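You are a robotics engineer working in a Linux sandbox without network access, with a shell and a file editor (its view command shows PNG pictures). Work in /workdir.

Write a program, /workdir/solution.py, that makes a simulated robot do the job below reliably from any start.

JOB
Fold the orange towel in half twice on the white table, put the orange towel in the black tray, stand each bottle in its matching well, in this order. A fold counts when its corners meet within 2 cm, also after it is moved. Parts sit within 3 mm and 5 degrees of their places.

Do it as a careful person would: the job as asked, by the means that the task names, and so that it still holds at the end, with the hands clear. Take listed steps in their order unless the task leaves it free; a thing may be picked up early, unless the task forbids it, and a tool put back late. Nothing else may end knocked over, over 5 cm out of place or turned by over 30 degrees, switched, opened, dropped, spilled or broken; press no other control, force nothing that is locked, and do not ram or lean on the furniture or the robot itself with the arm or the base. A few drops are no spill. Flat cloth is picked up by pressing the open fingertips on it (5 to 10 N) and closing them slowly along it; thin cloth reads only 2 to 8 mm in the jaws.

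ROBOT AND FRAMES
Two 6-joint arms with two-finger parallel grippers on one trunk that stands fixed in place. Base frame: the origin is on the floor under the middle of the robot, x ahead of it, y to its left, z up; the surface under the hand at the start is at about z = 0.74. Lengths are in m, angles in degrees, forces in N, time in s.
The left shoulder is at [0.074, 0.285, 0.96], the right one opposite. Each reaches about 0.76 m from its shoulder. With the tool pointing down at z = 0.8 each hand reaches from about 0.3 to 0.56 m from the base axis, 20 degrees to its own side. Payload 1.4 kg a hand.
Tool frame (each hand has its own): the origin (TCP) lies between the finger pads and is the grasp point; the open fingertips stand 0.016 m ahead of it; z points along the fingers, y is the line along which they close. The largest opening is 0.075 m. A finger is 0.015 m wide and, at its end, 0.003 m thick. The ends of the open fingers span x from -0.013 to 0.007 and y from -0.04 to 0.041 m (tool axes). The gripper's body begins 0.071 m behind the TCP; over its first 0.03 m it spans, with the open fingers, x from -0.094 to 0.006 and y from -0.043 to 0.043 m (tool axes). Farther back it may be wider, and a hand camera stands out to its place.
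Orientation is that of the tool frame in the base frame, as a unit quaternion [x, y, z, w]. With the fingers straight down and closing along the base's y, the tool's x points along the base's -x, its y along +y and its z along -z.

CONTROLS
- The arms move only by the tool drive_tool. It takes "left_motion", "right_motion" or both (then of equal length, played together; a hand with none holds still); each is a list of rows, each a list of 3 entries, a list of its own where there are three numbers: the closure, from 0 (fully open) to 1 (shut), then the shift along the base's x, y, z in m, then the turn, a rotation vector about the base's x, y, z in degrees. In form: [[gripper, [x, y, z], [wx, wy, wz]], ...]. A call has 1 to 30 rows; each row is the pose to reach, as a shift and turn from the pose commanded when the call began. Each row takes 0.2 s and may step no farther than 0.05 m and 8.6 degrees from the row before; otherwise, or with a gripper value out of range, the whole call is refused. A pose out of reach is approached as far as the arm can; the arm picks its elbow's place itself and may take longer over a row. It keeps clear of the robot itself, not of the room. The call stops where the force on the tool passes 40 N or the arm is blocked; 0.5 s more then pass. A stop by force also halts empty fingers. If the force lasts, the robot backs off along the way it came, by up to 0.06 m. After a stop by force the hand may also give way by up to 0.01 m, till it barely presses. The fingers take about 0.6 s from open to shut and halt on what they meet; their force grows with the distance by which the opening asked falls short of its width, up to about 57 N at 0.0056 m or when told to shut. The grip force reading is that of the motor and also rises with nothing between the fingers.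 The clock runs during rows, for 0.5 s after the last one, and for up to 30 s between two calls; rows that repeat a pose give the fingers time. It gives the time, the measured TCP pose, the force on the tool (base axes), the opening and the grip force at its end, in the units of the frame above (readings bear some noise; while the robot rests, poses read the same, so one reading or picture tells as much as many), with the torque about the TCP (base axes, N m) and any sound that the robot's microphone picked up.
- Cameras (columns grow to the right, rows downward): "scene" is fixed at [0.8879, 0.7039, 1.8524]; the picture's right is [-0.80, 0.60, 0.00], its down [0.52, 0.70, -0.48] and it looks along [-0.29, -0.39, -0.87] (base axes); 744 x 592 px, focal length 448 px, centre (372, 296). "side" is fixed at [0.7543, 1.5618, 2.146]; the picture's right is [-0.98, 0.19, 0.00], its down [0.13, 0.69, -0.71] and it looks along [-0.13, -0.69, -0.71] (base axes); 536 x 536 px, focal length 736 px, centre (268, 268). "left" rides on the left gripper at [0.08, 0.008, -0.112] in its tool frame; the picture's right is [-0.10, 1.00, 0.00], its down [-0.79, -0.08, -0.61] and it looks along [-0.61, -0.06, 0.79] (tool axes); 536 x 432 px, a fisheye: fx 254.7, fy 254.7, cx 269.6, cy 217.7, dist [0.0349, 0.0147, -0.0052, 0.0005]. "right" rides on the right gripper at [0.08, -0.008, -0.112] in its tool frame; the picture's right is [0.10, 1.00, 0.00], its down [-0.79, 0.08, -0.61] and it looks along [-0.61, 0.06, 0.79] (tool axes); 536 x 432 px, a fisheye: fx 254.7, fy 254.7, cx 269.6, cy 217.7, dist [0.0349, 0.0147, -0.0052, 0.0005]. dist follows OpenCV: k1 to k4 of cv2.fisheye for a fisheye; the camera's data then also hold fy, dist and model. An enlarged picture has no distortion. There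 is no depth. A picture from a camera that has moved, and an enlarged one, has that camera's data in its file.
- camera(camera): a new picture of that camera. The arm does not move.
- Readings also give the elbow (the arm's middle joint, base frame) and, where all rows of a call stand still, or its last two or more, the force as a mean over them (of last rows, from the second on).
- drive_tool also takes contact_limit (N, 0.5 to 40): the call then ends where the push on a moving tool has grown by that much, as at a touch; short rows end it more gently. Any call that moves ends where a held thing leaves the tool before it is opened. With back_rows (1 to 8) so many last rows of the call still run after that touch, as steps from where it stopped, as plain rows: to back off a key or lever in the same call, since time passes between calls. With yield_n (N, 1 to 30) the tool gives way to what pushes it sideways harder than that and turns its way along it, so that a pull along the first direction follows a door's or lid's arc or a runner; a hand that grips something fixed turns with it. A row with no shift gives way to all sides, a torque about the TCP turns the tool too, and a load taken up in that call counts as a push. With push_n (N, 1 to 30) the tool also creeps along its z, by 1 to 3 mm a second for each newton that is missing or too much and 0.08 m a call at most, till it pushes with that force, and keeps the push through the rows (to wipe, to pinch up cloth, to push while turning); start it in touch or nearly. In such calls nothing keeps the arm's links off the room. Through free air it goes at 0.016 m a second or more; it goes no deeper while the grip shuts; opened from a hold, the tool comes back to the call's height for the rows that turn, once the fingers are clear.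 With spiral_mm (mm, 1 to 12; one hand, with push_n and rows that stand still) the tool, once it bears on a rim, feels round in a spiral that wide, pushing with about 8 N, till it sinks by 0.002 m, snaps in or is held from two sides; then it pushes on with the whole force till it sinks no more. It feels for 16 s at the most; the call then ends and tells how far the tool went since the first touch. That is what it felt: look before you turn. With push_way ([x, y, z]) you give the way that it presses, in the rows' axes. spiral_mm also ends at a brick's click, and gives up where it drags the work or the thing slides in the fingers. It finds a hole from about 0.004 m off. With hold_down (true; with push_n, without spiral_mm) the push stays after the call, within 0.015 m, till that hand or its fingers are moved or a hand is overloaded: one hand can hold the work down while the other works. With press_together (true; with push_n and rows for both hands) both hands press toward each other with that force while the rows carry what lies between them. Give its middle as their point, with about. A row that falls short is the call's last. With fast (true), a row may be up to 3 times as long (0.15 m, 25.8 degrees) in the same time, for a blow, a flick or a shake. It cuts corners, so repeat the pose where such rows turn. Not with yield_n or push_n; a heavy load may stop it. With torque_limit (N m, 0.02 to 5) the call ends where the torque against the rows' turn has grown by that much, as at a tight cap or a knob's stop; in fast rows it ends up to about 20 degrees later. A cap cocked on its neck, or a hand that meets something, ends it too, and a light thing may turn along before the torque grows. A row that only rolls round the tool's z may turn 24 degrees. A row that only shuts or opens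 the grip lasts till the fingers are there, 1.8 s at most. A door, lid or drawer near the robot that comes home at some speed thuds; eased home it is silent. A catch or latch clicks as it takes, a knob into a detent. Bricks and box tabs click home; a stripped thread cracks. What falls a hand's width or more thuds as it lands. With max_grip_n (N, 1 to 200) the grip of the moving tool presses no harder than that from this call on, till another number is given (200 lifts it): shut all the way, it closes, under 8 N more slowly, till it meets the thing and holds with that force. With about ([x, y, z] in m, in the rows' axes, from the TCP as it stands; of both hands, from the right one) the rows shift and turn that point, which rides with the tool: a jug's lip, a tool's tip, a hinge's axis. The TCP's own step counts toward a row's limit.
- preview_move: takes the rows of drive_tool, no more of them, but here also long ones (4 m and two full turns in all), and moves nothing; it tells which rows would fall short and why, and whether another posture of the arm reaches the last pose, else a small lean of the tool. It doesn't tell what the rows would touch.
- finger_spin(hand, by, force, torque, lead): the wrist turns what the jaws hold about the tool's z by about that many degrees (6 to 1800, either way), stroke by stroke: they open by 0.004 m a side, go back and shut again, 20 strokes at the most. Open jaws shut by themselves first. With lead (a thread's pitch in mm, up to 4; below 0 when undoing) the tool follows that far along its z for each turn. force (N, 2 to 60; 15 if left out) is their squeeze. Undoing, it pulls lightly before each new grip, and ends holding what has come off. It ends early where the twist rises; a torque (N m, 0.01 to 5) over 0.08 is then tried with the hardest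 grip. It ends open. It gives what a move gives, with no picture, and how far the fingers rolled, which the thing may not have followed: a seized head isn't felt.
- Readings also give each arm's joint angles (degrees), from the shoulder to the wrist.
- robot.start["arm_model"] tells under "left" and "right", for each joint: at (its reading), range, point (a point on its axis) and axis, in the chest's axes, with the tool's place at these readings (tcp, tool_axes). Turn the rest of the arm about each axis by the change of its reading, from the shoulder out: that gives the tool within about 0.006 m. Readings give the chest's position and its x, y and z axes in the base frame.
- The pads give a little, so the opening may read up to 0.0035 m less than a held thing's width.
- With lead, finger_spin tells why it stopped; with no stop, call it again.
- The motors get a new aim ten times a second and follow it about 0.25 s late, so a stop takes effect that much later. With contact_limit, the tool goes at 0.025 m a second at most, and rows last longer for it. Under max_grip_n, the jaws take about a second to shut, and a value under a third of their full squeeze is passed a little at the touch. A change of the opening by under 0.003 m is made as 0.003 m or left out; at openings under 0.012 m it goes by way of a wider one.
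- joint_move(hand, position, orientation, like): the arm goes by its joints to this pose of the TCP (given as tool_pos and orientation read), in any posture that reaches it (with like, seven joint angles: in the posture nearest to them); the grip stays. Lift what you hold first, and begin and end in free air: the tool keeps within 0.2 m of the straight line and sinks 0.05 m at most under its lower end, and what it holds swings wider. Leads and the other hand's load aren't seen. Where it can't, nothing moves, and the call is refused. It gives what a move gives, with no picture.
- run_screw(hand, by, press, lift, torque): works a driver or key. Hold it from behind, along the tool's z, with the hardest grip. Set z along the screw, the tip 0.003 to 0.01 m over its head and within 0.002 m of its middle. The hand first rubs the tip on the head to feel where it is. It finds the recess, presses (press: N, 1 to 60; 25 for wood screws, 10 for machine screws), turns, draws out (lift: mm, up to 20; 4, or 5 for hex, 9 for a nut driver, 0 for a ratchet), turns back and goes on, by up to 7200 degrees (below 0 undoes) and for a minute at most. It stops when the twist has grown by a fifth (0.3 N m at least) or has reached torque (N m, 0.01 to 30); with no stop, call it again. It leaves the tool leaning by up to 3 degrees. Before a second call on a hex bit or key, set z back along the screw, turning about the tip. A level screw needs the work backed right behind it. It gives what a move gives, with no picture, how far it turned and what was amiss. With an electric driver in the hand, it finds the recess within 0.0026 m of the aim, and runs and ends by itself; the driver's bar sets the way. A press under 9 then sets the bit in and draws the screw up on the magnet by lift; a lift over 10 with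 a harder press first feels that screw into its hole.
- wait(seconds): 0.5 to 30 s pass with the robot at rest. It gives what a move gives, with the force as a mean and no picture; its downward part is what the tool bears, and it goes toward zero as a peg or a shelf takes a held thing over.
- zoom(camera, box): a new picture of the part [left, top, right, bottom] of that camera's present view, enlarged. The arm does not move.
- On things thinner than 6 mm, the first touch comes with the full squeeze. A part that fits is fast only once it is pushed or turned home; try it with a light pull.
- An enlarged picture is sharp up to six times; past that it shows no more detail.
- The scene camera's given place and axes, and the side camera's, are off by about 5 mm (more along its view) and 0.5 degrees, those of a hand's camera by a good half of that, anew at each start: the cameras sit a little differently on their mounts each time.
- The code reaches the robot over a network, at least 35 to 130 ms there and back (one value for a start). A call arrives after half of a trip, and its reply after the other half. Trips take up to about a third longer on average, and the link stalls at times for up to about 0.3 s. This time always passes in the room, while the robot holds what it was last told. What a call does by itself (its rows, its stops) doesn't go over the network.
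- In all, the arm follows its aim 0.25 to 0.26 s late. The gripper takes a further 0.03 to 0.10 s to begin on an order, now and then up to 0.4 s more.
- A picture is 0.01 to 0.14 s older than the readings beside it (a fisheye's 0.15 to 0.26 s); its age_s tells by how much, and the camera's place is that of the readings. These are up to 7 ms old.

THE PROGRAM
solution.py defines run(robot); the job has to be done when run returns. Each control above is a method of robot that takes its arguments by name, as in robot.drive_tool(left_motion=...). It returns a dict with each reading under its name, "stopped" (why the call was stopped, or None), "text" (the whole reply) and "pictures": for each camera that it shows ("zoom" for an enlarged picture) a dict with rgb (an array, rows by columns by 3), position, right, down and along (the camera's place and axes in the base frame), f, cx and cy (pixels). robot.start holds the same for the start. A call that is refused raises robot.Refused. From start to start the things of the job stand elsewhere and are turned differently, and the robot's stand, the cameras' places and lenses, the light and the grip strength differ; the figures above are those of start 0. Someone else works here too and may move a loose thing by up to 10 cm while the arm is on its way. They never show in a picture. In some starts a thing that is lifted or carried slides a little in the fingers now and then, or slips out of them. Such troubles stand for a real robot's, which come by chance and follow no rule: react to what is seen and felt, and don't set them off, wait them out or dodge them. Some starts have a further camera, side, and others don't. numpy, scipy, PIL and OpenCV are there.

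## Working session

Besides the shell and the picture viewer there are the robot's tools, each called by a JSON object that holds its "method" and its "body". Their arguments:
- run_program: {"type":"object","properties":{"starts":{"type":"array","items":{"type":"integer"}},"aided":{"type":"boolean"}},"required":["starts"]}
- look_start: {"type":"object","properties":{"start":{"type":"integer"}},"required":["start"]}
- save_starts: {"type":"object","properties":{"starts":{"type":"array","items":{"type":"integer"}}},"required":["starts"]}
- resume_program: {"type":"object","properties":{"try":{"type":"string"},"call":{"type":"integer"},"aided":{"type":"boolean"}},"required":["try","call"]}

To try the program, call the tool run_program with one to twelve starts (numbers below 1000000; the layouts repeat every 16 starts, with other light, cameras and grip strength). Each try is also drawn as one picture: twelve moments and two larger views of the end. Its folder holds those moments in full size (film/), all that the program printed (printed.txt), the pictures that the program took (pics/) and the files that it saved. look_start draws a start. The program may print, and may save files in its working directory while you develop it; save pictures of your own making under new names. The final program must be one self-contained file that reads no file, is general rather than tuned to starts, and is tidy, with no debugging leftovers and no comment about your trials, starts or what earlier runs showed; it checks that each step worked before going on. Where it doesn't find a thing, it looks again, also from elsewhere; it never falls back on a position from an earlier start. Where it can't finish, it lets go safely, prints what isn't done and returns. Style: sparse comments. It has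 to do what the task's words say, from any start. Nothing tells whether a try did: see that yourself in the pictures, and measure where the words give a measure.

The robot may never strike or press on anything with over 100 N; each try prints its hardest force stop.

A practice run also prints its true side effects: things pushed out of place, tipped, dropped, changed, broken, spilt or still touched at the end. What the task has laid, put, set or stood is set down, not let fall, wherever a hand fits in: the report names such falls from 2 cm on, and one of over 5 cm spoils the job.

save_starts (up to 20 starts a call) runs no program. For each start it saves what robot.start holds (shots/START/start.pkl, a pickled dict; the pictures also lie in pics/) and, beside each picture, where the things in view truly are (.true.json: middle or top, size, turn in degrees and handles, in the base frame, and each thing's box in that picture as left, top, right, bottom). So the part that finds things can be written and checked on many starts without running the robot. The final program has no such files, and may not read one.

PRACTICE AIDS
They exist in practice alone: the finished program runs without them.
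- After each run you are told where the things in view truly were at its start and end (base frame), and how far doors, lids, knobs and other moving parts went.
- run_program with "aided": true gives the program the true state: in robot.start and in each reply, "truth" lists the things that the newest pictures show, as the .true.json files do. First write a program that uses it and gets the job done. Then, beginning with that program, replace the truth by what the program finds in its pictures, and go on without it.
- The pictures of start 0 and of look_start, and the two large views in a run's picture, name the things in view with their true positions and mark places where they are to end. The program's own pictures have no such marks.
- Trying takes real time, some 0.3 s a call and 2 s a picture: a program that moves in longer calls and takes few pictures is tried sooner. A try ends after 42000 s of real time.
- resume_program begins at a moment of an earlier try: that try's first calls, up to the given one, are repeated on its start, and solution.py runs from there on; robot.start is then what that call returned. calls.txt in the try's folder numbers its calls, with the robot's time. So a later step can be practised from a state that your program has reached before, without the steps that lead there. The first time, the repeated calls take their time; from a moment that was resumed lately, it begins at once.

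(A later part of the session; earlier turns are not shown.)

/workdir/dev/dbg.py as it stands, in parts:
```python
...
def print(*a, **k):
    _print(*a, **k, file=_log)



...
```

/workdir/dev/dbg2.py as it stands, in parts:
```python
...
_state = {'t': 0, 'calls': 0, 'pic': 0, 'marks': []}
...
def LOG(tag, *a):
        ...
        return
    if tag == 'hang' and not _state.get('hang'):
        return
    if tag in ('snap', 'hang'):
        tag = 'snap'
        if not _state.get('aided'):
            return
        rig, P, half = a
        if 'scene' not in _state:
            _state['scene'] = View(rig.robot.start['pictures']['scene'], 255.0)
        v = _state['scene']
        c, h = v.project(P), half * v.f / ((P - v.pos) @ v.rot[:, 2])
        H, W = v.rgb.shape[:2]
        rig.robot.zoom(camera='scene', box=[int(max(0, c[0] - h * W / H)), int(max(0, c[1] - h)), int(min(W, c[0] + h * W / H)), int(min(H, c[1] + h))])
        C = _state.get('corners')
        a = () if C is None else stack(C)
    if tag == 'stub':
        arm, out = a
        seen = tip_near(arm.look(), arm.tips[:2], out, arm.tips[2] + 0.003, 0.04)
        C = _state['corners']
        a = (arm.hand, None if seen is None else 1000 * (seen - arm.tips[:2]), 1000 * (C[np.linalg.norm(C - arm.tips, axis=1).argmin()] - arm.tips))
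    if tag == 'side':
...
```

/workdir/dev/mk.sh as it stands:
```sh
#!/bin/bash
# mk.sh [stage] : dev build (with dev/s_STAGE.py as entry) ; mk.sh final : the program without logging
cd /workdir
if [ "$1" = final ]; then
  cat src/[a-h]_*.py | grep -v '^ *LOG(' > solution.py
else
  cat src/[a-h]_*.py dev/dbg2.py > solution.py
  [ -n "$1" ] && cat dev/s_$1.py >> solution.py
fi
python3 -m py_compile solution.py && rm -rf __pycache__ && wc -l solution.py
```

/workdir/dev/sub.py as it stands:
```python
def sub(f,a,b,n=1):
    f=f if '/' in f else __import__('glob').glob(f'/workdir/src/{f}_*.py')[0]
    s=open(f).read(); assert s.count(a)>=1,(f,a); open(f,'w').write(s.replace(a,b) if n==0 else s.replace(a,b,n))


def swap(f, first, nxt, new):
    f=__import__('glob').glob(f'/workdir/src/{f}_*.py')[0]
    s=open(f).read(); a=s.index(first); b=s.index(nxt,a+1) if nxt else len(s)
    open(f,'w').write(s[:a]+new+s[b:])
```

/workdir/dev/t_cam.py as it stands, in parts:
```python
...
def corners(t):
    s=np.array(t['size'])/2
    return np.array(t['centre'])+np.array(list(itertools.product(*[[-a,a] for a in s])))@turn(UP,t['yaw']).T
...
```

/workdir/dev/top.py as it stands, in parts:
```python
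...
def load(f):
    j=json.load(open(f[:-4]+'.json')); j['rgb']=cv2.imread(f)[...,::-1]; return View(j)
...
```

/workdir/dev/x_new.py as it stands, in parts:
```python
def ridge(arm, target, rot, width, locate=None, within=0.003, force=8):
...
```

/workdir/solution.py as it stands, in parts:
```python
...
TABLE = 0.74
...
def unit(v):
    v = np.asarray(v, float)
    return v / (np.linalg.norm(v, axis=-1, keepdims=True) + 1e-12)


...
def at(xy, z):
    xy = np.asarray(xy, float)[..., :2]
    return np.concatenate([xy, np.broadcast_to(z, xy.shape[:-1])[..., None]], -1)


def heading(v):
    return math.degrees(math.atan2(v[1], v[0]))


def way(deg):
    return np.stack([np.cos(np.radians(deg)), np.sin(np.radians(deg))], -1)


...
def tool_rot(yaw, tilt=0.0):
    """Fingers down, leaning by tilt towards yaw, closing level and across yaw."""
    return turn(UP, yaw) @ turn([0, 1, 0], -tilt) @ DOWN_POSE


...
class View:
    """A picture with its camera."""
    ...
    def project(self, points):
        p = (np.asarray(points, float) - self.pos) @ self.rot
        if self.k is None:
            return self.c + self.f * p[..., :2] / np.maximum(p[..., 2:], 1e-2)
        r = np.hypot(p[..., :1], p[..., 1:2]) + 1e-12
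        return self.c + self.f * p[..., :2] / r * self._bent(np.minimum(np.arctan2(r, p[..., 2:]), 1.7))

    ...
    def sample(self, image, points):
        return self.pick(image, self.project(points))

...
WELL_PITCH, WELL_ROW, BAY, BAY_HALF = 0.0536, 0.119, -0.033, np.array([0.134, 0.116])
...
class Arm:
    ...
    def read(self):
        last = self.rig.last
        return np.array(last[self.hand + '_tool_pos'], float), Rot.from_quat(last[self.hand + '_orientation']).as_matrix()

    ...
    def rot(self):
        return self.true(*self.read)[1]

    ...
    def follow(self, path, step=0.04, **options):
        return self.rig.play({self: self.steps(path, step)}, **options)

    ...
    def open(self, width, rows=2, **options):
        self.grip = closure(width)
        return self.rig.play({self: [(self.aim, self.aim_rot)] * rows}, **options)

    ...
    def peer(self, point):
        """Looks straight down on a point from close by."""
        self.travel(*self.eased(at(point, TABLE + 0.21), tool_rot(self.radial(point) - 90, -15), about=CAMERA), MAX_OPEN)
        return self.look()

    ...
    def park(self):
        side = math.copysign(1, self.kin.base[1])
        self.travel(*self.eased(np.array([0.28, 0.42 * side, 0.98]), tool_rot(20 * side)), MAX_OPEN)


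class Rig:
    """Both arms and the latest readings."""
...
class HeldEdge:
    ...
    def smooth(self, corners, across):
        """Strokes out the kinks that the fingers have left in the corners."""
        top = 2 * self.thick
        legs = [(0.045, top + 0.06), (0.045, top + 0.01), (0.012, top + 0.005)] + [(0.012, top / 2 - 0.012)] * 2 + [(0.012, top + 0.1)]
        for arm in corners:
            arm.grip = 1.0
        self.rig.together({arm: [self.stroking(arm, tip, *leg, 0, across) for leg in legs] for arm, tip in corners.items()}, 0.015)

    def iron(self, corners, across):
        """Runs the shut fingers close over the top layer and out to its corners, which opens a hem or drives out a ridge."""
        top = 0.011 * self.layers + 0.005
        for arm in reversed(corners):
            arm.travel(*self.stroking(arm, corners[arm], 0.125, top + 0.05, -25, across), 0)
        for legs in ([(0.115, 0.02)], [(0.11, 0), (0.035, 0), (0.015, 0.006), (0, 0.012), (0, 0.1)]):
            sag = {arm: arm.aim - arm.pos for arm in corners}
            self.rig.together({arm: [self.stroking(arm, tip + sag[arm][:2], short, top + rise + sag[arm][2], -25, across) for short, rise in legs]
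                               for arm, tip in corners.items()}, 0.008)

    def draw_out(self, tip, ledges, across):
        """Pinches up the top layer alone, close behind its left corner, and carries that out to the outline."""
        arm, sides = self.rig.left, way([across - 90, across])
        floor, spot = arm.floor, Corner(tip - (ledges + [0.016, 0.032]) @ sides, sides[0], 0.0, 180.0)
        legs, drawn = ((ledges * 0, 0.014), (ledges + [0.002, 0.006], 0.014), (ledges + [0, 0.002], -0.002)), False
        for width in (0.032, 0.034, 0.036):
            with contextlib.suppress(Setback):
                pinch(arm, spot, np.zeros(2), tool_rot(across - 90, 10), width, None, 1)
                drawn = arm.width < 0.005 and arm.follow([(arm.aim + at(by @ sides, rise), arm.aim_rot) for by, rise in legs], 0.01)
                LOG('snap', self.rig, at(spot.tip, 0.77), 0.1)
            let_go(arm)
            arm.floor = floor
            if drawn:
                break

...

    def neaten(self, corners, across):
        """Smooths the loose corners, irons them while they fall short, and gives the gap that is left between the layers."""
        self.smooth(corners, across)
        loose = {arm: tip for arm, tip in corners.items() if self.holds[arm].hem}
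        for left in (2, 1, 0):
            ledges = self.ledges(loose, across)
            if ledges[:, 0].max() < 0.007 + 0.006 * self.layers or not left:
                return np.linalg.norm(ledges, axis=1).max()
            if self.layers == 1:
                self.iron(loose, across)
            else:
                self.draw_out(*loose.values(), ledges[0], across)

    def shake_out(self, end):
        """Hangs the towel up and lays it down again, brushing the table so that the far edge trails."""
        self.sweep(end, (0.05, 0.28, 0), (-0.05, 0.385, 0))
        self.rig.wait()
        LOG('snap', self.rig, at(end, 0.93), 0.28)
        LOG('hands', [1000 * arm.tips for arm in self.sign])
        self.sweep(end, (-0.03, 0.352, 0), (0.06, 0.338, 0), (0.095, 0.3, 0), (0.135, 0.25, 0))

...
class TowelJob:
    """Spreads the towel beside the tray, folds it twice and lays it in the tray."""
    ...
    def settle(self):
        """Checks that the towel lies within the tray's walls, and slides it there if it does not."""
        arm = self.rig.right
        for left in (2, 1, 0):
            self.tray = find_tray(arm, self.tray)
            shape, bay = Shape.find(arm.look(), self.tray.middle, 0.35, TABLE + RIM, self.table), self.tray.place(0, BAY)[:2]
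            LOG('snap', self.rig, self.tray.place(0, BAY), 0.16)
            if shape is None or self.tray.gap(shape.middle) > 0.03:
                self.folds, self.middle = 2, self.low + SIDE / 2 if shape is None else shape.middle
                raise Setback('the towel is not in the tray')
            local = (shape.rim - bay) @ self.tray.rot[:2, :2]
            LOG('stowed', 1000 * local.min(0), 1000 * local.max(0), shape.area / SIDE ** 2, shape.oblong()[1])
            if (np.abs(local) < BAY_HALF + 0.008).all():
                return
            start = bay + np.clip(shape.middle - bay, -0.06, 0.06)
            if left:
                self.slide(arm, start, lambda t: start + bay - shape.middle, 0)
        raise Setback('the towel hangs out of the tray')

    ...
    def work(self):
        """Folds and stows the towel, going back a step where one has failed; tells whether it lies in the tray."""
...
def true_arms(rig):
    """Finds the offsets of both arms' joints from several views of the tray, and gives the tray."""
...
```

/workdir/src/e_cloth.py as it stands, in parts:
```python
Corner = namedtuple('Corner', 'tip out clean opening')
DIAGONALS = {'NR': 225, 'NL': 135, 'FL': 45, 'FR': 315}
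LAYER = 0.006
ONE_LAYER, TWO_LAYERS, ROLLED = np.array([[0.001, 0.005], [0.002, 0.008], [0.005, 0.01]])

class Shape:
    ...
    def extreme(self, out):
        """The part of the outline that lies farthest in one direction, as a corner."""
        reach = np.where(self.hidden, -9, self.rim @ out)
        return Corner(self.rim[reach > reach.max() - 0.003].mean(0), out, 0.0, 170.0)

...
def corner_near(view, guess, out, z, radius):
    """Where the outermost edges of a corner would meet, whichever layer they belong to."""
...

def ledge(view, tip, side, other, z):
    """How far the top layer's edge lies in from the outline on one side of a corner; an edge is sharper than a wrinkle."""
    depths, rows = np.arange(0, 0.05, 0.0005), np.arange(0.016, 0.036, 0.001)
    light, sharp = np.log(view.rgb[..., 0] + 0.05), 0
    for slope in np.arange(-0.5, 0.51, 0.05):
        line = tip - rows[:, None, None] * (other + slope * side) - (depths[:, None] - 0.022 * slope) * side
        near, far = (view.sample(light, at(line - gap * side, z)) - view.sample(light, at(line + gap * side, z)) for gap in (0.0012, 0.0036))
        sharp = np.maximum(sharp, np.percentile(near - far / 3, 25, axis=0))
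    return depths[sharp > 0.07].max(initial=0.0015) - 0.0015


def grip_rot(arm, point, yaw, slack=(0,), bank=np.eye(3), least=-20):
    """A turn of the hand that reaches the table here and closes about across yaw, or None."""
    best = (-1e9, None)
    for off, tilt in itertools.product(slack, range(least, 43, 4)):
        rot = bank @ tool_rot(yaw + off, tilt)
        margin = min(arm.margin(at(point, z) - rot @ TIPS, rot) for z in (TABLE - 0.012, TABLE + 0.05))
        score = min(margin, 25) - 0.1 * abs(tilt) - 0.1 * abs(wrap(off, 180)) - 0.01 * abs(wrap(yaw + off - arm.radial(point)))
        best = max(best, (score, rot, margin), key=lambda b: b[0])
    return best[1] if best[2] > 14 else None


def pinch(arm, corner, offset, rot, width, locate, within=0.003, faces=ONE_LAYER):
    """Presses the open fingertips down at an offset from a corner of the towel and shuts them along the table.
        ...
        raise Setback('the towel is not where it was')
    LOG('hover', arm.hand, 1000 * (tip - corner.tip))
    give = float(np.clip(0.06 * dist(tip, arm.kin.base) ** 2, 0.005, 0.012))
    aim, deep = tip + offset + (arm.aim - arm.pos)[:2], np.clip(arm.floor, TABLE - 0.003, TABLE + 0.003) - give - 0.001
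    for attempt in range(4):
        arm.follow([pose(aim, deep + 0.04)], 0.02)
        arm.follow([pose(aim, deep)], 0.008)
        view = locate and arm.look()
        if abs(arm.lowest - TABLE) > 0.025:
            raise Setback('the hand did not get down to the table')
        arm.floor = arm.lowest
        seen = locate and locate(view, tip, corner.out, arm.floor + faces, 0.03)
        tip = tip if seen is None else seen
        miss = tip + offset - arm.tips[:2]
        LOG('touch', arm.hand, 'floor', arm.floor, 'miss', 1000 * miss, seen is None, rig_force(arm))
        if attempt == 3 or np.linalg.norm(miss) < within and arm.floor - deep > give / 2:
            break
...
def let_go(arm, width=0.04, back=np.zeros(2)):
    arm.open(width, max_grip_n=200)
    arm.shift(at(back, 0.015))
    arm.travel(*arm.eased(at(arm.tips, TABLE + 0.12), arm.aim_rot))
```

{"method": "resume_program", "body": {"try": "159_start227", "call": 238, "aided": true}}

```text
start 227: the program ran to its end; ended at 391 s after 22 calls; force stops 0; side effects: none; picture: runs/170_start227/film.png
truly, at the start (base frame, m): orange towel middle [0.486, 0.254, 0.76], its own corners [[0.396, 0.308, 0.743], [0.38, 0.19, 0.743], [0.67, 0.215, 0.745], [0.472, 0.356, 0.745]], 33% lying open; white table top [0.6, 0.065, 0.74], turned -90.0 degrees; black tray top [0.42, -0.158, 0.744], turned -90.0 degrees; glaze bottle middle [0.506, -0.456, 0.795], turned -60.0 degrees; polish bottle middle [0.4, -0.482, 0.795], turned 138.0 degrees; sealant bottle middle [0.682, -0.286, 0.79], turned 160.0 degrees; compound bottle middle [0.368, -0.352, 0.79], turned 158.0 degrees; wax bottle middle [0.59, -0.333, 0.785], turned 37.0 degrees; black tray middle [0.42, -0.125, 0.755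], turned -90.0 degrees
truly, at the end (base frame, m): orange towel middle [0.379, 0.157, 0.753], its own corners [[0.452, 0.246, 0.755], [0.457, 0.245, 0.749], [0.455, 0.245, 0.743], [0.448, 0.252, 0.762]], 26% lying open; white table top [0.6, 0.065, 0.74], turned -90.0 degrees; black tray top [0.42, -0.158, 0.744], turned -90.0 degrees; glaze bottle middle [0.506, -0.456, 0.795], turned -60.0 degrees; polish bottle middle [0.4, -0.482, 0.795], turned 138.0 degrees; sealant bottle middle [0.682, -0.286, 0.79], turned 160.0 degrees; compound bottle middle [0.368, -0.352, 0.79], turned 158.0 degrees; wax bottle middle [0.59, -0.333, 0.785], turned 37.0 degrees; black tray middle [0.42, -0.125, 0.755], turned -90.0 degrees
```

{"method": "resume_program", "body": {"try": "151_start198", "call": 233, "aided": true}}

```text
start 198: the program ran to its end; ended at 387 s after 34 calls; force stops 0; side effects: none; picture: runs/171_start198/film.png
truly, at the start (base frame, m): orange towel middle [0.469, 0.289, 0.76], its own corners [[0.447, 0.352, 0.743], [0.341, 0.279, 0.743], [0.599, 0.153, 0.746], [0.488, 0.399, 0.746]], 35% lying open; white table top [0.6, 0.065, 0.74], turned -90.0 degrees; black tray top [0.42, -0.158, 0.744], turned -90.0 degrees; glaze bottle middle [0.252, -0.382, 0.795], turned -143.0 degrees; polish bottle middle [0.349, -0.343, 0.795], turned -166.0 degrees; sealant bottle middle [0.665, -0.273, 0.79], turned 138.0 degrees; compound bottle middle [0.419, -0.407, 0.79], turned -111.0 degrees; wax bottle middle [0.562, -0.37, 0.785], turned 127.0 degrees; black tray middle [0.42, -0.125, 0.755], turned -90.0 degrees
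truly, at the end (base frame, m): orange towel middle [0.356, 0.146, 0.753], its own corners [[0.426, 0.239, 0.755], [0.424, 0.243, 0.749], [0.423, 0.24, 0.743], [0.418, 0.238, 0.763]], 25% lying open; white table top [0.6, 0.065, 0.74], turned -90.0 degrees; black tray top [0.42, -0.158, 0.744], turned -90.0 degrees; glaze bottle middle [0.252, -0.382, 0.795], turned -143.0 degrees; polish bottle middle [0.349, -0.343, 0.795], turned -166.0 degrees; sealant bottle middle [0.665, -0.273, 0.79], turned 138.0 degrees; compound bottle middle [0.419, -0.407, 0.79], turned -111.0 degrees; wax bottle middle [0.562, -0.37, 0.785], turned 127.0 degrees; black tray middle [0.42, -0.125, 0.755], turned -90.0 degrees
```

```bash
cd /workdir; cat runs/17[01]*/log.txt | grep -v -E "raw|hover|mount|touch|shut" | cut -c1-120
```

```text
[0 p0] across 91.2764 [0.4434 0.2519]
[4 p1] gap [32.5  0. ] (ALL 37 (457 242 743) ((2 1 6) (-3 1 15) (-35 -1 25)))
[12 p2] held left 0.0034
[14 p3] snap ALL 17 (455 244 743) ((2 1 6) (-3 2 14) (-4 -15 23))
[21 p4] gap [0. 0.] (ALL 11 (455 245 743) ((2 0 6) (-3 1 12) (-7 7 19)))
[21 p4] end 391.1000
[0 p0] across 93.9392 [0.4184 0.2287]
[4 p1] gap [37.   1.5] (ALL 39 (427 236 743) ((0 3 8) (1 -2 16) (-36 -11 23)))
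[12 p2] held left 0.0060
[13 p3] snap ALL 54 (423 239 743) ((0 3 8) (2 -2 18) (-51 -13 18))
[24 p4] held left 0.0039
[26 p5] snap ALL 19 (423 240 743) ((1 3 7) (3 -2 16) (0 -16 25))
[33 p6] gap [1. 0.] (ALL 8 (423 240 743) ((1 3 6) (3 -1 12) (-5 -2 20)))
[33 p6] end 386.9000
```

```bash
cd /workdir && sed -n 20,95p src/a_geometry.py; cat src/b_view.py; cat src/c_things.py
```

```text
PLATE = np.array([0.163, 0.44, 0.885])
CAMERA = np.array([0.08, 0.0, -0.112])
FINGER = np.array([[0.004, 0, 0.016], [0.004, 0.003, 0.016], [-0.003, 0, 0.016], [0.006, 0.025, -0.05],
                   [0.006, 0.025, -0.065], [0.006, 0, -0.065], [-0.07, 0, -0.065]])


class Setback(Exception):
    """A step did not work out and has to be begun anew."""


def unit(v):
    v = np.asarray(v, float)
    return v / (np.linalg.norm(v, axis=-1, keepdims=True) + 1e-12)


def dist(a, b):
    return float(np.linalg.norm(np.asarray(a, float) - np.asarray(b, float)))


def at(xy, z):
    xy = np.asarray(xy, float)[..., :2]
    return np.concatenate([xy, np.broadcast_to(z, xy.shape[:-1])[..., None]], -1)


def heading(v):
    return math.degrees(math.atan2(v[1], v[0]))


def way(deg):
    return np.stack([np.cos(np.radians(deg)), np.sin(np.radians(deg))], -1)


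def wrap(deg, period=360.0):
    return (deg + period / 2) % period - period / 2


def turn(axis, deg):
    return cv2.Rodrigues(unit(axis) * math.radians(deg))[0]


def swing(a, b):
    """The least turn that takes one direction into another."""
    return turn(np.cross(a, b), math.degrees(math.atan2(np.linalg.norm(np.cross(a, b)), np.dot(a, b))))


def angle(r0, r1):
    return math.degrees(math.acos(np.clip((np.trace(r0.T @ r1) - 1) / 2, -1, 1)))


def lattice(low, high, cell):
    return np.stack(np.meshgrid(*(np.arange(a, b, cell) for a, b in zip(low, high))), -1)


def ramp(x, zero, one):
    return np.clip((x - zero) / (one - zero), 0, 1)


def tool_rot(yaw, tilt=0.0):
    """Fingers down, leaning by tilt towards yaw, closing level and across yaw."""
    return turn(UP, yaw) @ turn([0, 1, 0], -tilt) @ DOWN_POSE


def leaning(toward, deg):
    """Swings fingers that point down by deg towards a heading."""
    return turn(at(way(toward - 90), 0), deg)


def plate_gap(points):
    """Distance of points from the plate that carries the arms."""
    return np.max([points[..., 0] - PLATE[0], np.abs(points[..., 1]) - PLATE[1], points[..., 2] - PLATE[2], 0.83 - points[..., 2]], 0)


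def closure(width):
    return np.clip(1 - width / MAX_OPEN, 0, 1)


HUES = {'orange': (19, 11, 0.42), 'red': (358, 12, 0.38), 'yellow': (44, 13, 0.4), 'green': (125, 45, 0.26), 'blue': (220, 30, 0.3)}


def balance(rgb):
    """Colour of white in a picture, from its brighter, pale pixels."""
    p = rgb.reshape(-1, 3)[::5].astype(float)
    top = p.max(1)
    p = p[(p.min(1) > 0.55 * top) & (top < 250)]
    level = p.mean(1)
    return np.median(p[level >= np.percentile(level, 60)], 0)


class View:
    """A picture with its camera."""

    def __init__(self, pic, white):
        self.pos = np.array(pic['position'], float)
        self.rot = Rot.from_matrix(np.array([pic['right'], pic['down'], pic['along']], float).T).as_matrix()
        self.f, self.c = float(pic['f']), np.array([pic['cx'], pic['cy']], float) - 0.5
        self.k = np.array(pic['dist'], float) if pic.get('model') == 'fisheye' else None
        self.rgb = cv2.GaussianBlur((pic['rgb'] / white).astype(np.float32), (0, 0), 0.7 if self.k is not None else 1.2)
        self.hsv = cv2.cvtColor(self.rgb, cv2.COLOR_RGB2HSV)
        rows, cols = self.rgb.shape[:2]
        self.clear = np.zeros((rows, cols), np.uint8)
        self.clear[2:-2, 2:-2] = 1
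        if self.k is not None:
            self.clear[np.linalg.norm(lattice((0, 0), (cols, rows), 1) - self.c, axis=-1) > 1.08 * self.f] = 0
        self.field = self.clear.copy()

    def _bent(self, t):
        k = self.k
        return t * (1 + t * t * (k[0] + t * t * (k[1] + t * t * (k[2] + t * t * k[3]))))

    def project(self, points):
        p = (np.asarray(points, float) - self.pos) @ self.rot
        if self.k is None:
            return self.c + self.f * p[..., :2] / np.maximum(p[..., 2:], 1e-2)
        r = np.hypot(p[..., :1], p[..., 1:2]) + 1e-12
        return self.c + self.f * p[..., :2] / r * self._bent(np.minimum(np.arctan2(r, p[..., 2:]), 1.7))

    def hide(self, points, rim=0.02):
        """Marks the hull of these points as covered."""
        hull = cv2.convexHull(self.project(points).round().astype(np.int32))
        cv2.fillConvexPoly(self.clear, hull, 0)
        cv2.polylines(self.clear, [hull], True, 0, max(1, int(2 * rim * self.f)))

    def anew(self, bare=False):
        """The same picture with a mask of its own; a bare one has nothing marked as covered."""
        view = copy.copy(self)
        view.clear = (self.field if bare else self.clear).copy()
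        return view

    def uncovered(self, lines):
        """The stretches of these lines that are not marked as covered."""
        return [(run[1:], sign) for points, sign in lines
                for run in np.split(points, np.flatnonzero(self.sample(self.clear, points) < 0.99)) if len(run) > 2]

    def pick(self, image, pixels):
        u = np.asarray(pixels, np.float32)
        flat = u.reshape(-1, u.shape[-2], 2)
        out = cv2.remap(image.astype(np.float32), flat[..., 0], flat[..., 1], cv2.INTER_LINEAR)
        return out.reshape(u.shape[:-1] + image.shape[2:])

    def sample(self, image, points):
        return self.pick(image, self.project(points))

    def tint(self, name):
        """How well each pixel matches a colour, from 0 to 1."""
        hue, colour, light = np.moveaxis(self.hsv, -1, 0)
        if name == 'black':
            return ramp(light, 0.42, 0.28) * ramp(colour * light, 0.16, 0.1)
        if name == 'white':
            return ramp(light, 0.3, 0.45) * ramp(colour, 0.36, 0.24)
        middle, span, vivid = HUES[name]
        if name == 'orange':
            vivid = vivid - 0.12 * ramp(light, 0.8, 1.05)
        return ramp(np.abs(wrap(hue - middle)), span + 2, span - 2) * ramp(colour, vivid - 0.08, vivid + 0.08) * ramp(light, 0.08, 0.16)

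    def match(self, parts, places, least=0.7):
        """Score of a pattern at each place; a part is (weight, image, points as seen from the place)."""
        score = 0.0
        for weight, image, points in parts:
            u = self.project(places[..., None, :] + points)
            seen = self.pick(self.clear, u)
            score = score + weight * (self.pick(image, u) * seen).sum(-1) / np.maximum(seen.sum(-1), least * seen.shape[-1])
        return score

    def fit(self, outline, spread):
        """Parameters that lay a model's lines on the picture's edges, and the share that found an edge.

        outline(parameters) lists (points, sign): the left of the line is brighter (1), darker (-1) or just other (0).
        """
        spread = np.asarray(spread, float)
        logs = np.log(self.rgb + 0.08)
        draws = np.random.default_rng(0).standard_normal((900, len(spread)))

        def trace(z):
            lines = [(self.project(points), sign) for points, sign in outline(z * spread)]
            return (np.concatenate([(u[1:] + u[:-1]) / 2 for u, _ in lines]),
                    np.concatenate([unit(np.diff(u, axis=0)) @ [[0, -1], [1, 0]] for u, _ in lines]),
                    np.concatenate([[sign] * (len(u) - 1) for u, sign in lines]))

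        z, width = np.zeros(len(spread)), 1.2
        pixel = max(1.0, self.f / 450)
        for _ in range(2):
            u, normal, sign = trace(z)
            slope = np.stack([((trace(z + 0.05 * e)[0] - u) * normal).sum(1) / 0.05 for e in np.eye(len(z))]) / pixel
            seen = self.pick(self.clear, u) > 0.99
            if seen.sum() < 10:
                return z * spread, 0.0
            u, normal, sign, slope = u[seen], normal[seen], sign[seen], slope[:, seen]
            reach = int(np.clip(2.5 * width * np.linalg.norm(slope, axis=0).max(), 6, 45))
            ticks = np.arange(-reach, reach + 0.1, 0.5)
            line = u[:, None] + pixel * ticks[:, None] * normal[:, None]
            step = pixel * normal[:, None]
            ahead, behind = self.pick(logs, line + step), self.pick(logs, line - step)
            change = np.where(sign[:, None] == 0, np.linalg.norm(ahead - behind, axis=-1),
                              sign[:, None] * (ahead.max(-1) - behind.max(-1)))
            edges = np.maximum(change, 0) / (np.abs(change) + 0.2) * self.pick(self.clear, line)
            mean, scatter = z.copy(), np.eye(len(z)) * width
            for _ in range(7):
                tries = mean + draws @ scatter
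                shifts = (tries - z) @ slope
                blur = max(0.4, 0.3 * shifts.std(0).mean())
                soft = (edges[:, None] * np.exp(-0.5 * ((ticks[:, None] - ticks) / blur) ** 2)).max(-1)
                found = soft[np.arange(len(u)), np.clip(np.round(2 * (shifts + reach)).astype(int), 0, len(ticks) - 1)]
                best = np.argsort(0.5 * (tries ** 2).sum(1) - 100 * found.mean(1))[:40]
                mean = tries[best].mean(0)
                scatter = 1.3 * np.linalg.cholesky(np.cov(tries[best].T).reshape(len(z), -1) + 1e-6 * np.eye(len(z))).T
            z, width = mean, 0.5
        return z * spread, float((found[best[0]] > 0.25).mean())


SIZES = {'green': (0.021, 0.09), 'yellow': (0.020, 0.10), 'blue': (0.018, 0.10), 'red': (0.020, 0.11), 'white': (0.021, 0.11)}
CAP_RADIUS, CAP_HEIGHT, NECK = 0.0127, 0.022, 0.034
TRAY_HALF, RIM, WELL_DEPTH = np.array([0.14, 0.155]), 0.03, 0.026
WELL_PITCH, WELL_ROW, BAY, BAY_HALF = 0.0536, 0.119, -0.033, np.array([0.134, 0.116])
SIDE = 0.357


def hide_hand(view, pos, rot, width):
    for side in (1, -1):
        view.hide(pos + ((FINGER + [0, width / 2, 0]) * [1, side, 1]) @ rot.T, 0.03)
    view.hide(pos + np.array([[0.006, y, z] for y in (-0.055, 0.055) for z in (-0.058, -0.08, -0.11, -0.14)]) @ rot.T)


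def hide_plate(view):
    for y in np.arange(-PLATE[1], PLATE[1], 0.04):
        strip = np.array([[x, y + dy, PLATE[2]] for x in np.linspace(0, PLATE[0], 9) for dy in (0, 0.04)])
        strip = strip[unit(strip - view.pos) @ view.rot[:, 2] > 0.2]
        if len(strip) > 2:
            view.hide(strip, 0.005)


def box_rim(half, count=6):
    ends = half * np.array([[1, 1], [-1, 1], [-1, -1], [1, -1], [1, 1]])
    return np.concatenate([np.linspace(a, b, count, endpoint=False) for a, b in zip(ends, ends[1:])])


class Table:
    """The table's top, as it extends round the place where the tray was first seen."""

    def __init__(self, tray):
        self.low, self.high = tray.middle[:2] - [0.175, 0.405], tray.middle[:2] + [0.535, 0.785]

    def holds(self, points, border=0.0):
        return ((points[..., :2] > self.low + border) & (points[..., :2] < self.high - border)).all(-1)


class Tray:
    """The tray: its middle at the height of the rim, its turn and the colours of its wells."""

    def __init__(self, middle, yaw, colours=None):
        self.middle, self.rot, self.colours = middle, turn(UP, yaw), colours

    @classmethod
    def find(cls, view, colours=None):
        """Finds the whole tray in a picture, leaning by as much as the camera is out of true."""
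        black = view.tint('black')
        vivid = np.max([view.tint(name) for name in SIZES if name != 'white'], 0)
        rings = cv2.GaussianBlur(0.5 * (1 - black) + 1.5 * cv2.dilate(vivid, np.ones((5, 5))), (0, 0), 2)
        wells = np.array([[(i - 2) * WELL_PITCH + x, WELL_ROW + y, 0] for i in range(5) for x, y in 0.022 * way(np.arange(0, 360, 90))])
        best = (0.0, None, None)
        for yaw, rise in itertools.product(range(-15, 16, 5), (-0.03, 0, 0.03)):
            rot, places = turn(UP, yaw), at(lattice((0.18, -0.36), (0.64, 0.16), 0.009), TABLE + RIM + rise)
            score = view.match([(1, black, at(box_rim(TRAY_HALF - 0.008), 0) @ rot.T), (1, rings, wells @ rot.T),
                                (-1, black, at(box_rim(TRAY_HALF + 0.016), -RIM / 2) @ rot.T)], places)
            best = max(best, (score.max(), places.reshape(-1, 3)[score.argmax()], yaw), key=lambda b: b[0])
        if best[0] < 0.6:
            return None
        tray = cls(best[1], best[2], colours)
        for spread in (0.02, 0.015, 0.008):
            tray.refine(view, tray.sides(view), spread, 0.04)
        if colours is None:
            circles = [tray.circle(i, 0.023, 0, np.arange(0, 360, 15)) for i in range(5)]
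            tints = {name: view.sample(view.tint(name), circles).mean(1) for name in SIZES}
            tray.colours = max(itertools.permutations(SIZES), key=lambda order: sum(tints[n][i] for i, n in enumerate(order)))
            if min(tints[n][i] for i, n in enumerate(tray.colours)) < 0.2:
                return None
        whole = tray.refine(view, tray.sides(view) + tray.rings(), 0.004, 0.02) > 0.7
        return tray if whole or colours and tray.refine(view, tray.sides(view), 0.002, 0.01) > 0.75 else None

    def levelled(self):
        return Tray(at(self.middle, TABLE + RIM), heading(self.rot[:, 0]), self.colours)

    @property
    def outline(self):
        return at(self.middle[:2] + box_rim(TRAY_HALF, 3), TABLE + RIM)

    def place(self, x, y, z=0.0):
        return self.middle + self.rot @ [x, y, z]

    def well(self, colour):
        return self.place((self.colours.index(colour) - 2) * WELL_PITCH, WELL_ROW)

    def circle(self, i, radius, z, angles):
        return self.place((i - 2) * WELL_PITCH, WELL_ROW) + at(radius * way(angles), z) @ self.rot.T

    def rings(self):
        angles, lines = np.linspace(0, 360, 25), []
        for name in SIZES:
            i, radius = self.colours.index(name), SIZES[name][0]
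            lines += [(self.circle(i, radius + 0.0053, 0, angles), 1), (self.circle(i, radius + 0.001, -0.002, -angles), 1)]
        return lines

    def sides(self, view):
        ends = box_rim(TRAY_HALF, 1)
        eye = (view.pos - self.middle) @ self.rot[:, :2]
        return [(self.middle + at(np.linspace(a, b, 25)[1:-1], -RIM * ((eye - a) @ (a + b) > 0)) @ self.rot.T, -1)
                for a, b in zip(ends, np.roll(ends, -1, 0))]

    def shift_to(self, view, reach, seated):
        """Moves the tray to where the picture best shows the colours of its wells, or the bottles that stand in them."""
        shifts, angles = at(lattice((-reach, -reach), (reach, reach), 0.002), 0).reshape(-1, 3), np.arange(0, 360, 30)
        parts = [(weight, image, bottle.foot + points[0]) for bottle in seated
                 for weight, image, points in bottle.pattern(view, bottle.foot[None], UP, WELL_DEPTH)]
        for name in set(SIZES) - {bottle.colour for bottle in seated}:
            i, tint, radius = self.colours.index(name), view.tint(name), SIZES[name][0]
            parts += [(1, tint, self.circle(i, radius + 0.003, 0, angles)), (-0.5, tint, self.circle(i, radius + 0.012, 0.01, angles))]
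        self.middle = self.middle + shifts[(view.match(parts, shifts) - 2 * np.linalg.norm(shifts, axis=1)).argmax()]

    def refine(self, view, lines, spread, lean):
        """Fits some of the tray's lines to the picture and gives the share of them that was found."""
        if not lines:
            return 0.0
        pivot = np.concatenate([points for points, _ in lines]).mean(0)
        moved = lambda p, x: (p - pivot) @ cv2.Rodrigues(x[3:])[0].T + pivot + x[:3]
        x, found = view.fit(lambda x: [(moved(p, x), sign) for p, sign in lines], [spread] * 3 + [lean, lean, max(lean, 0.02)])
        if found > 0.5:
            self.middle, self.rot = moved(self.middle, x), cv2.Rodrigues(x[3:])[0] @ self.rot
        return found

    def hide_wells(self, view):
        """Marks what the side with the wells may cover."""
        for x in np.arange(-TRAY_HALF[0], TRAY_HALF[0] - 0.01, 0.02):
            view.hide(np.array([self.place(x + dx, y) for dx in (0, 0.02) for y in (WELL_ROW, TRAY_HALF[1])]), 0.01)
        return view

    def gap(self, points):
        """Level distance of points from the tray, below zero within it."""
        return (np.abs((at(points, 0) - self.middle) @ self.rot[:, :2]) - TRAY_HALF).max(-1)


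class Bottle:
    """A bottle: the middle of its foot and the way from there to its cap."""

    def __init__(self, colour, foot=None, axis=UP):
        self.colour, self.foot, self.axis = colour, foot, axis
        self.radius, self.height = SIZES[colour]

    @property
    def upright(self):
        return self.axis[2] > 0.9

    @property
    def frame(self):
        return swing(UP, self.axis) if self.upright else turn(UP, heading(self.axis)) @ turn([0, 1, 0], math.degrees(math.acos(self.axis[2])))

    def point(self, height):
        return self.foot + self.axis * height

    def grip(self, height):
        return self.point(height) + UP * 0.003 * (not self.upright)

    def settled(self, propped):
        """The same bottle squared to the table, unless something may prop it up."""
        if self.axis[2] > (0.998 if propped else 0.9):
            return Bottle(self.colour, self.foot if propped else at(self.foot, TABLE))
        return self if propped else Bottle(self.colour, at(self.foot, TABLE + self.radius), unit(at(self.axis, 0)))

    @staticmethod
    def around(view, foot, axis, radius, heights, angles):
        """Points round the axis, angles counting from the side that faces the camera."""
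        rel = view.pos - foot
        front = unit(rel - (rel @ axis)[..., None] * axis)[..., None, :]
        heights, angles = (a.reshape(-1, 1) for a in np.broadcast_arrays(np.array(heights), np.radians(angles)))
        return heights * axis + radius * (np.cos(angles) * front + np.sin(angles) * np.cross(axis, front))

    def hull(self, view):
        angles = np.arange(0, 360, 30)
        return self.foot + np.concatenate([self.around(view, self.foot, self.axis, r, z, angles) for r, z in
                                           ((self.radius, 0), (self.radius, self.height - NECK), (CAP_RADIUS, self.height))])

    def outline(self, view, foot, axis, sunk=0.0):
        rel = view.pos - foot
        away = np.linalg.norm(np.cross(rel, axis))
        body, cap = (math.degrees(math.acos(min(0.9, r / away))) for r in (self.radius, CAP_RADIUS))
        r, top, neck, span = self.radius, self.height, self.height - CAP_HEIGHT, np.linspace
        shaft = span(sunk + 0.003, top - NECK - 0.002, 9)
        lines = [(r, shaft, body, 0), (r, shaft, -body, 0), (r, top - NECK, span(-body, body, 7), 0),
                 (CAP_RADIUS, span(neck, top, 6), cap, -1), (CAP_RADIUS, span(top, neck, 6), -cap, -1),
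                 (CAP_RADIUS, top, span(cap, 360 - cap if rel @ axis > top else -cap, 11), -1),
                 (CAP_RADIUS, neck, span(-cap, cap, 9), -1)]
        if not sunk:
            lines.append((r, 0, span(-body, body if rel @ axis > 0 else body - 360, 13), 0))
        return [(foot + self.around(view, foot, axis, *line[:3]), line[3]) for line in lines]

    def pattern(self, view, feet, axis, sunk=0.0):
        """The coloured shaft, the black cap and what sets them off, for the bottle with its foot at each of these places."""
        black, tint = view.tint('black'), cv2.morphologyEx(view.tint(self.colour), cv2.MORPH_CLOSE, np.ones((7, 7)))
        ring = lambda *args: self.around(view, feet, axis, *args)
        shaft, top = np.linspace(sunk + 0.012, self.height - NECK + 0.003, 4)[:, None], self.height
        return [(1, tint, ring(self.radius * 0.85, shaft, [-45, 0, 45])),
                (1, black, ring(CAP_RADIUS * 0.7, [[top - 0.014], [top - 0.003]], [-80, 0, 80])),
                (-0.8, black, ring(CAP_RADIUS * 1.6, [top - 0.012, top - 0.012, top + 0.008, top + 0.008], [90, -90, 150, -150])),
                (-0.1 if self.colour == 'white' else -0.5, tint, ring(self.radius * 1.4, shaft, [-90, 90]))]

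    def shows(self, view, sunk=0.0):
        """How fully both shaft and cap are seen in their colours; a lying cap mirrors what is round it."""
        feet = self.foot[None]
        shaft, cap = (view.match([part], feet, 0.35)[0] for part in self.pattern(view, feet, self.axis, sunk)[:2])
        return min(shaft, cap + 0.35 * (not self.upright and self.colour != 'white'))

    def search(self, view, places, axes=(UP,)):
        """Yields the matches among these places with their scores, the best first."""
        places = places.reshape(-1, 3)
        feet = [places + UP * self.radius * (1 - axis[2]) - at(axis, 0) * self.height / 2 for axis in axes]
        scores = np.array([view.match(self.pattern(view, foot, axis), foot) for foot, axis in zip(feet, axes)])
        while scores.max() > 0:
            i, j = np.unravel_index(scores.argmax(), scores.shape)
            yield scores[i, j], Bottle(self.colour, feet[i][j], axes[i])
            scores[:, np.linalg.norm(places - places[j], axis=1) < 0.03] = 0

    def refine(self, view, spread=0.005, lean=0.02, sunk=0.0):
        """Fits the outline to the picture and gives the share of it that was found."""
        across = unit(np.cross(self.axis, view.pos - self.foot))
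        middle = self.point(self.height / 2)

        def pose(x):
            axis = unit(self.axis + x[3] * across + x[4] * np.cross(self.axis, across))
            return middle + x[:3] - axis * self.height / 2, axis

        return self._fit(view, pose, [spread, spread, min(spread, 0.005 + lean / 30), lean, lean], sunk)

    def refine_held(self, view, pos, rot, slack):
        """As refine, for a bottle that can only slide between the pads and swivel on them."""
        def pose(x):
            swivel = cv2.Rodrigues(rot @ [x[3], x[4], 0])[0]
            return pos + swivel @ (self.point(x[2]) - pos) + rot @ [x[0], x[1], 0], swivel @ self.axis

        return self._fit(view, pose, [0.001 + 0.0003 * slack, 0.002, 0.0015 * slack, 0.004, 0.007 * slack ** 1.6])

    def _fit(self, view, pose, spreads, sunk=0.0):
        x, found = view.fit(lambda x: self.outline(view, *pose(x), sunk), spreads)
        if found > 0.5:
            self.foot, self.axis = pose(x)
        return found

    def gap(self, points):
        """Distance of points from the bottle's surface."""
        rel = points - self.foot
        along = rel @ self.axis
        out = np.linalg.norm(rel - along[..., None] * self.axis, axis=-1)
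        gaps = [np.hypot(np.maximum(out - r, 0), np.maximum(np.maximum(along - top, -along), 0)) + np.minimum(np.maximum(out - r, along - top), 0)
                for r, top in ((self.radius, self.height - NECK + 0.004), (CAP_RADIUS, self.height))]
        return np.minimum(*gaps)
```

```bash
cd /workdir && cat > /tmp/e.py <<'EOF'
exec(open('dev/sub.py').read())
swap('f', '    def draw_out(', '    def shake_out(', '''    def neaten(self, corners, across):
        """Smooths the corners, works on the top layer while it falls short, and gives what it still lacks."""
        self.smooth(corners, across)
        for left in (2, 1, 0):
            self.rig.right.park()
            if self.layers == 2:
                return square_up(self.rig.left, corners[self.rig.left], across)
            gap = 0.0
            for arm, sign in self.sign.items():
                corners[arm], short = ledges(self.rig.left, corners[arm], way([across - 90, across - 90 - 90 * sign]), 2)
                gap = max(gap, short[0])
            if gap < 0.013 or not left:
                return gap
            self.iron(corners, across)

''')
sub('f', '''which opens a hem or drives out a ridge."""
        top = 0.011 * self.layers + 0.005
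''', '''which opens a hem."""
        top = 2 * LAYER + 0.004
''')
sub('f', '''            if (np.abs(local) < BAY_HALF + 0.008).all():
                return
''', '''            if (np.abs(local) < BAY_HALF + 0.008).all():
                across = heading(-self.tray.rot[:, 0])
                self.gap = square_up(arm, shape.extreme(way(across - 45)).tip, across)
                return
''')
sub('f', '''and slides it there if it does not."""''', '''slides it there if it does not, and checks its corners again."""''')
swap('e', 'def ledge(', 'def grip_rot(', '''def ledge(view, tip, side, other, z, deepest):
    """How far the top layer's edge lies in from the outline on one side of a corner; an edge is sharper than a wrinkle."""
    depths, rows = np.arange(0, deepest, 0.0005), np.arange(0.016, 0.036, 0.001)
    light, sharp = np.log(view.rgb[..., 0] + 0.05), 0
    for slope in np.arange(-0.5, 0.51, 0.05):
        line = tip - rows[:, None, None] * (other + slope * side) - (depths[:, None] - 0.022 * slope) * side
        near, far = (view.sample(light, at(line - gap * side, z)) - view.sample(light, at(line + gap * side, z)) for gap in (0.0012, 0.0036))
        sharp = np.maximum(sharp, np.percentile(near - far / 3, 25, axis=0))
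    return depths[sharp > 0.07].max(initial=0.0015) - 0.0015


def ledges(arm, tip, sides, layers):
    """Looks at a corner of so many layers; gives its place and what its top layer lacks on each of its two sides."""
    view, z = arm.peer(tip), arm.floor + LAYER * layers
    LOG('view', 'peer', view, tip, heading(sides.sum(0)), layers // 2, arm.floor)
    seen = corner_near(view, tip, unit(sides.sum(0)), [z, z], 0.07)
    if seen is None:
        LOG('gap', np.full(2, -1))
        return tip, np.zeros(2)
    short = np.array([ledge(view, seen, *sides, z, 0.05), ledge(view, seen, *sides[::-1], z, 0.028)])
    LOG('gap', 1000 * short)
    return seen, short


''')
sub('e', "if abs(arm.lowest - TABLE) > 0.025:", "if abs(arm.lowest - TABLE) > 0.03:")
s=open('src/e_cloth.py').read().rstrip('\n')+'''


def square_up(arm, tip, across):
    """While the top one of four layers falls short at the loose corner, pinches it up alone and carries it out; gives what it lacks."""
    sides, floor = way([across - 90, across]), arm.floor
    for width in (0.032, 0.034, 0.036, 0.034, None):
        tip, short = ledges(arm, tip, sides, 4)
        if np.linalg.norm(short) < SLIGHT or not width:
            return np.linalg.norm(short)
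        spot = Corner(tip - (short + [0.016, 0.032]) @ sides, sides[0], 0.0, 180.0)
        legs = (0 * short, 0.014), (short + [0.002, 0.005], 0.014), (short + [0, 0.001], -0.002)
        with contextlib.suppress(Setback):
            pinch(arm, spot, np.zeros(2), tool_rot(across - 90, 10), width, None, 1)
            if arm.width < 0.005:
                arm.follow([(arm.aim + at(by @ sides, rise), arm.aim_rot) for by, rise in legs], 0.01)
            LOG('snap', arm.rig, at(spot.tip, 0.77), 0.1)
        let_go(arm)
        arm.floor = floor


'''
open('src/e_cloth.py','w').write(s)
sub('e', 'LAYER = 0.006\n', 'LAYER, SLIGHT = 0.006, 0.018\n')
sub('b', '''        self.k = np.array(pic['dist'], float) if pic.get('model') == 'fisheye' else None
        self.rgb = cv2.GaussianBlur((pic['rgb'] / white).astype(np.float32), (0, 0), 0.7 if self.k is not None else 1.2)
''', '''        self.k = np.array(pic['dist'], float)
        self.rgb = cv2.GaussianBlur((pic['rgb'] / white).astype(np.float32), (0, 0), 0.7)
''')
sub('b', '''        if self.k is not None:
            self.clear[np''', '''        self.clear[np''')
sub('b', '''        if self.k is None:
            return self.c + self.f * p[..., :2] / np.maximum(p[..., 2:], 1e-2)
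''', '')
sub('b', 'A picture with its camera.', "A picture of a hand's fisheye camera.")
sub('dev/dbg2.py', '''        if 'scene' not in _state:
            _state['scene'] = View(rig.robot.start['pictures']['scene'], 255.0)
        v = _state['scene']
        c, h = v.project(P), half * v.f / ((P - v.pos) @ v.rot[:, 2])
        H, W = v.rgb.shape[:2]
''', '''        v = rig.robot.start['pictures']['scene']
        q = np.array([v['right'], v['down'], v['along']]) @ (P - v['position'])
        c, h = np.array([v['cx'], v['cy']]) + v['f'] * q[:2] / q[2], half * v['f'] / q[2]
        H, W = v['rgb'].shape[:2]
''')
EOF
python3 /tmp/e.py; grep -n "View(" src/*.py; cat > dev/s_tw2.py <<'EOF'



SLIGHT = 0.012


def stage(robot):
    rig = Rig(robot)
    _state['most'] = 700
    TowelJob(rig, true_arms(rig)).work()
    rig.right.park()
EOF
bash dev/mk.sh tw2; python3 -m pyflakes solution.py 2>/dev/null | head; python3 - <<'EOF'
import pickle,glob
for f in glob.glob('/workdir/dev/starts/*[0-9].pkl'):
    p=pickle.load(open(f,'rb'))['pictures']
    for h in ('left','right'):
        if p[h].get('model')!='fisheye': print(f,h)
print(len(glob.glob('/workdir/dev/starts/*[0-9].pkl')))
EOF
```

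```text
src/d_arm.py:199:        view, (pos, rot) = View(pic, self.white), self.read
2226 solution.py
88
```

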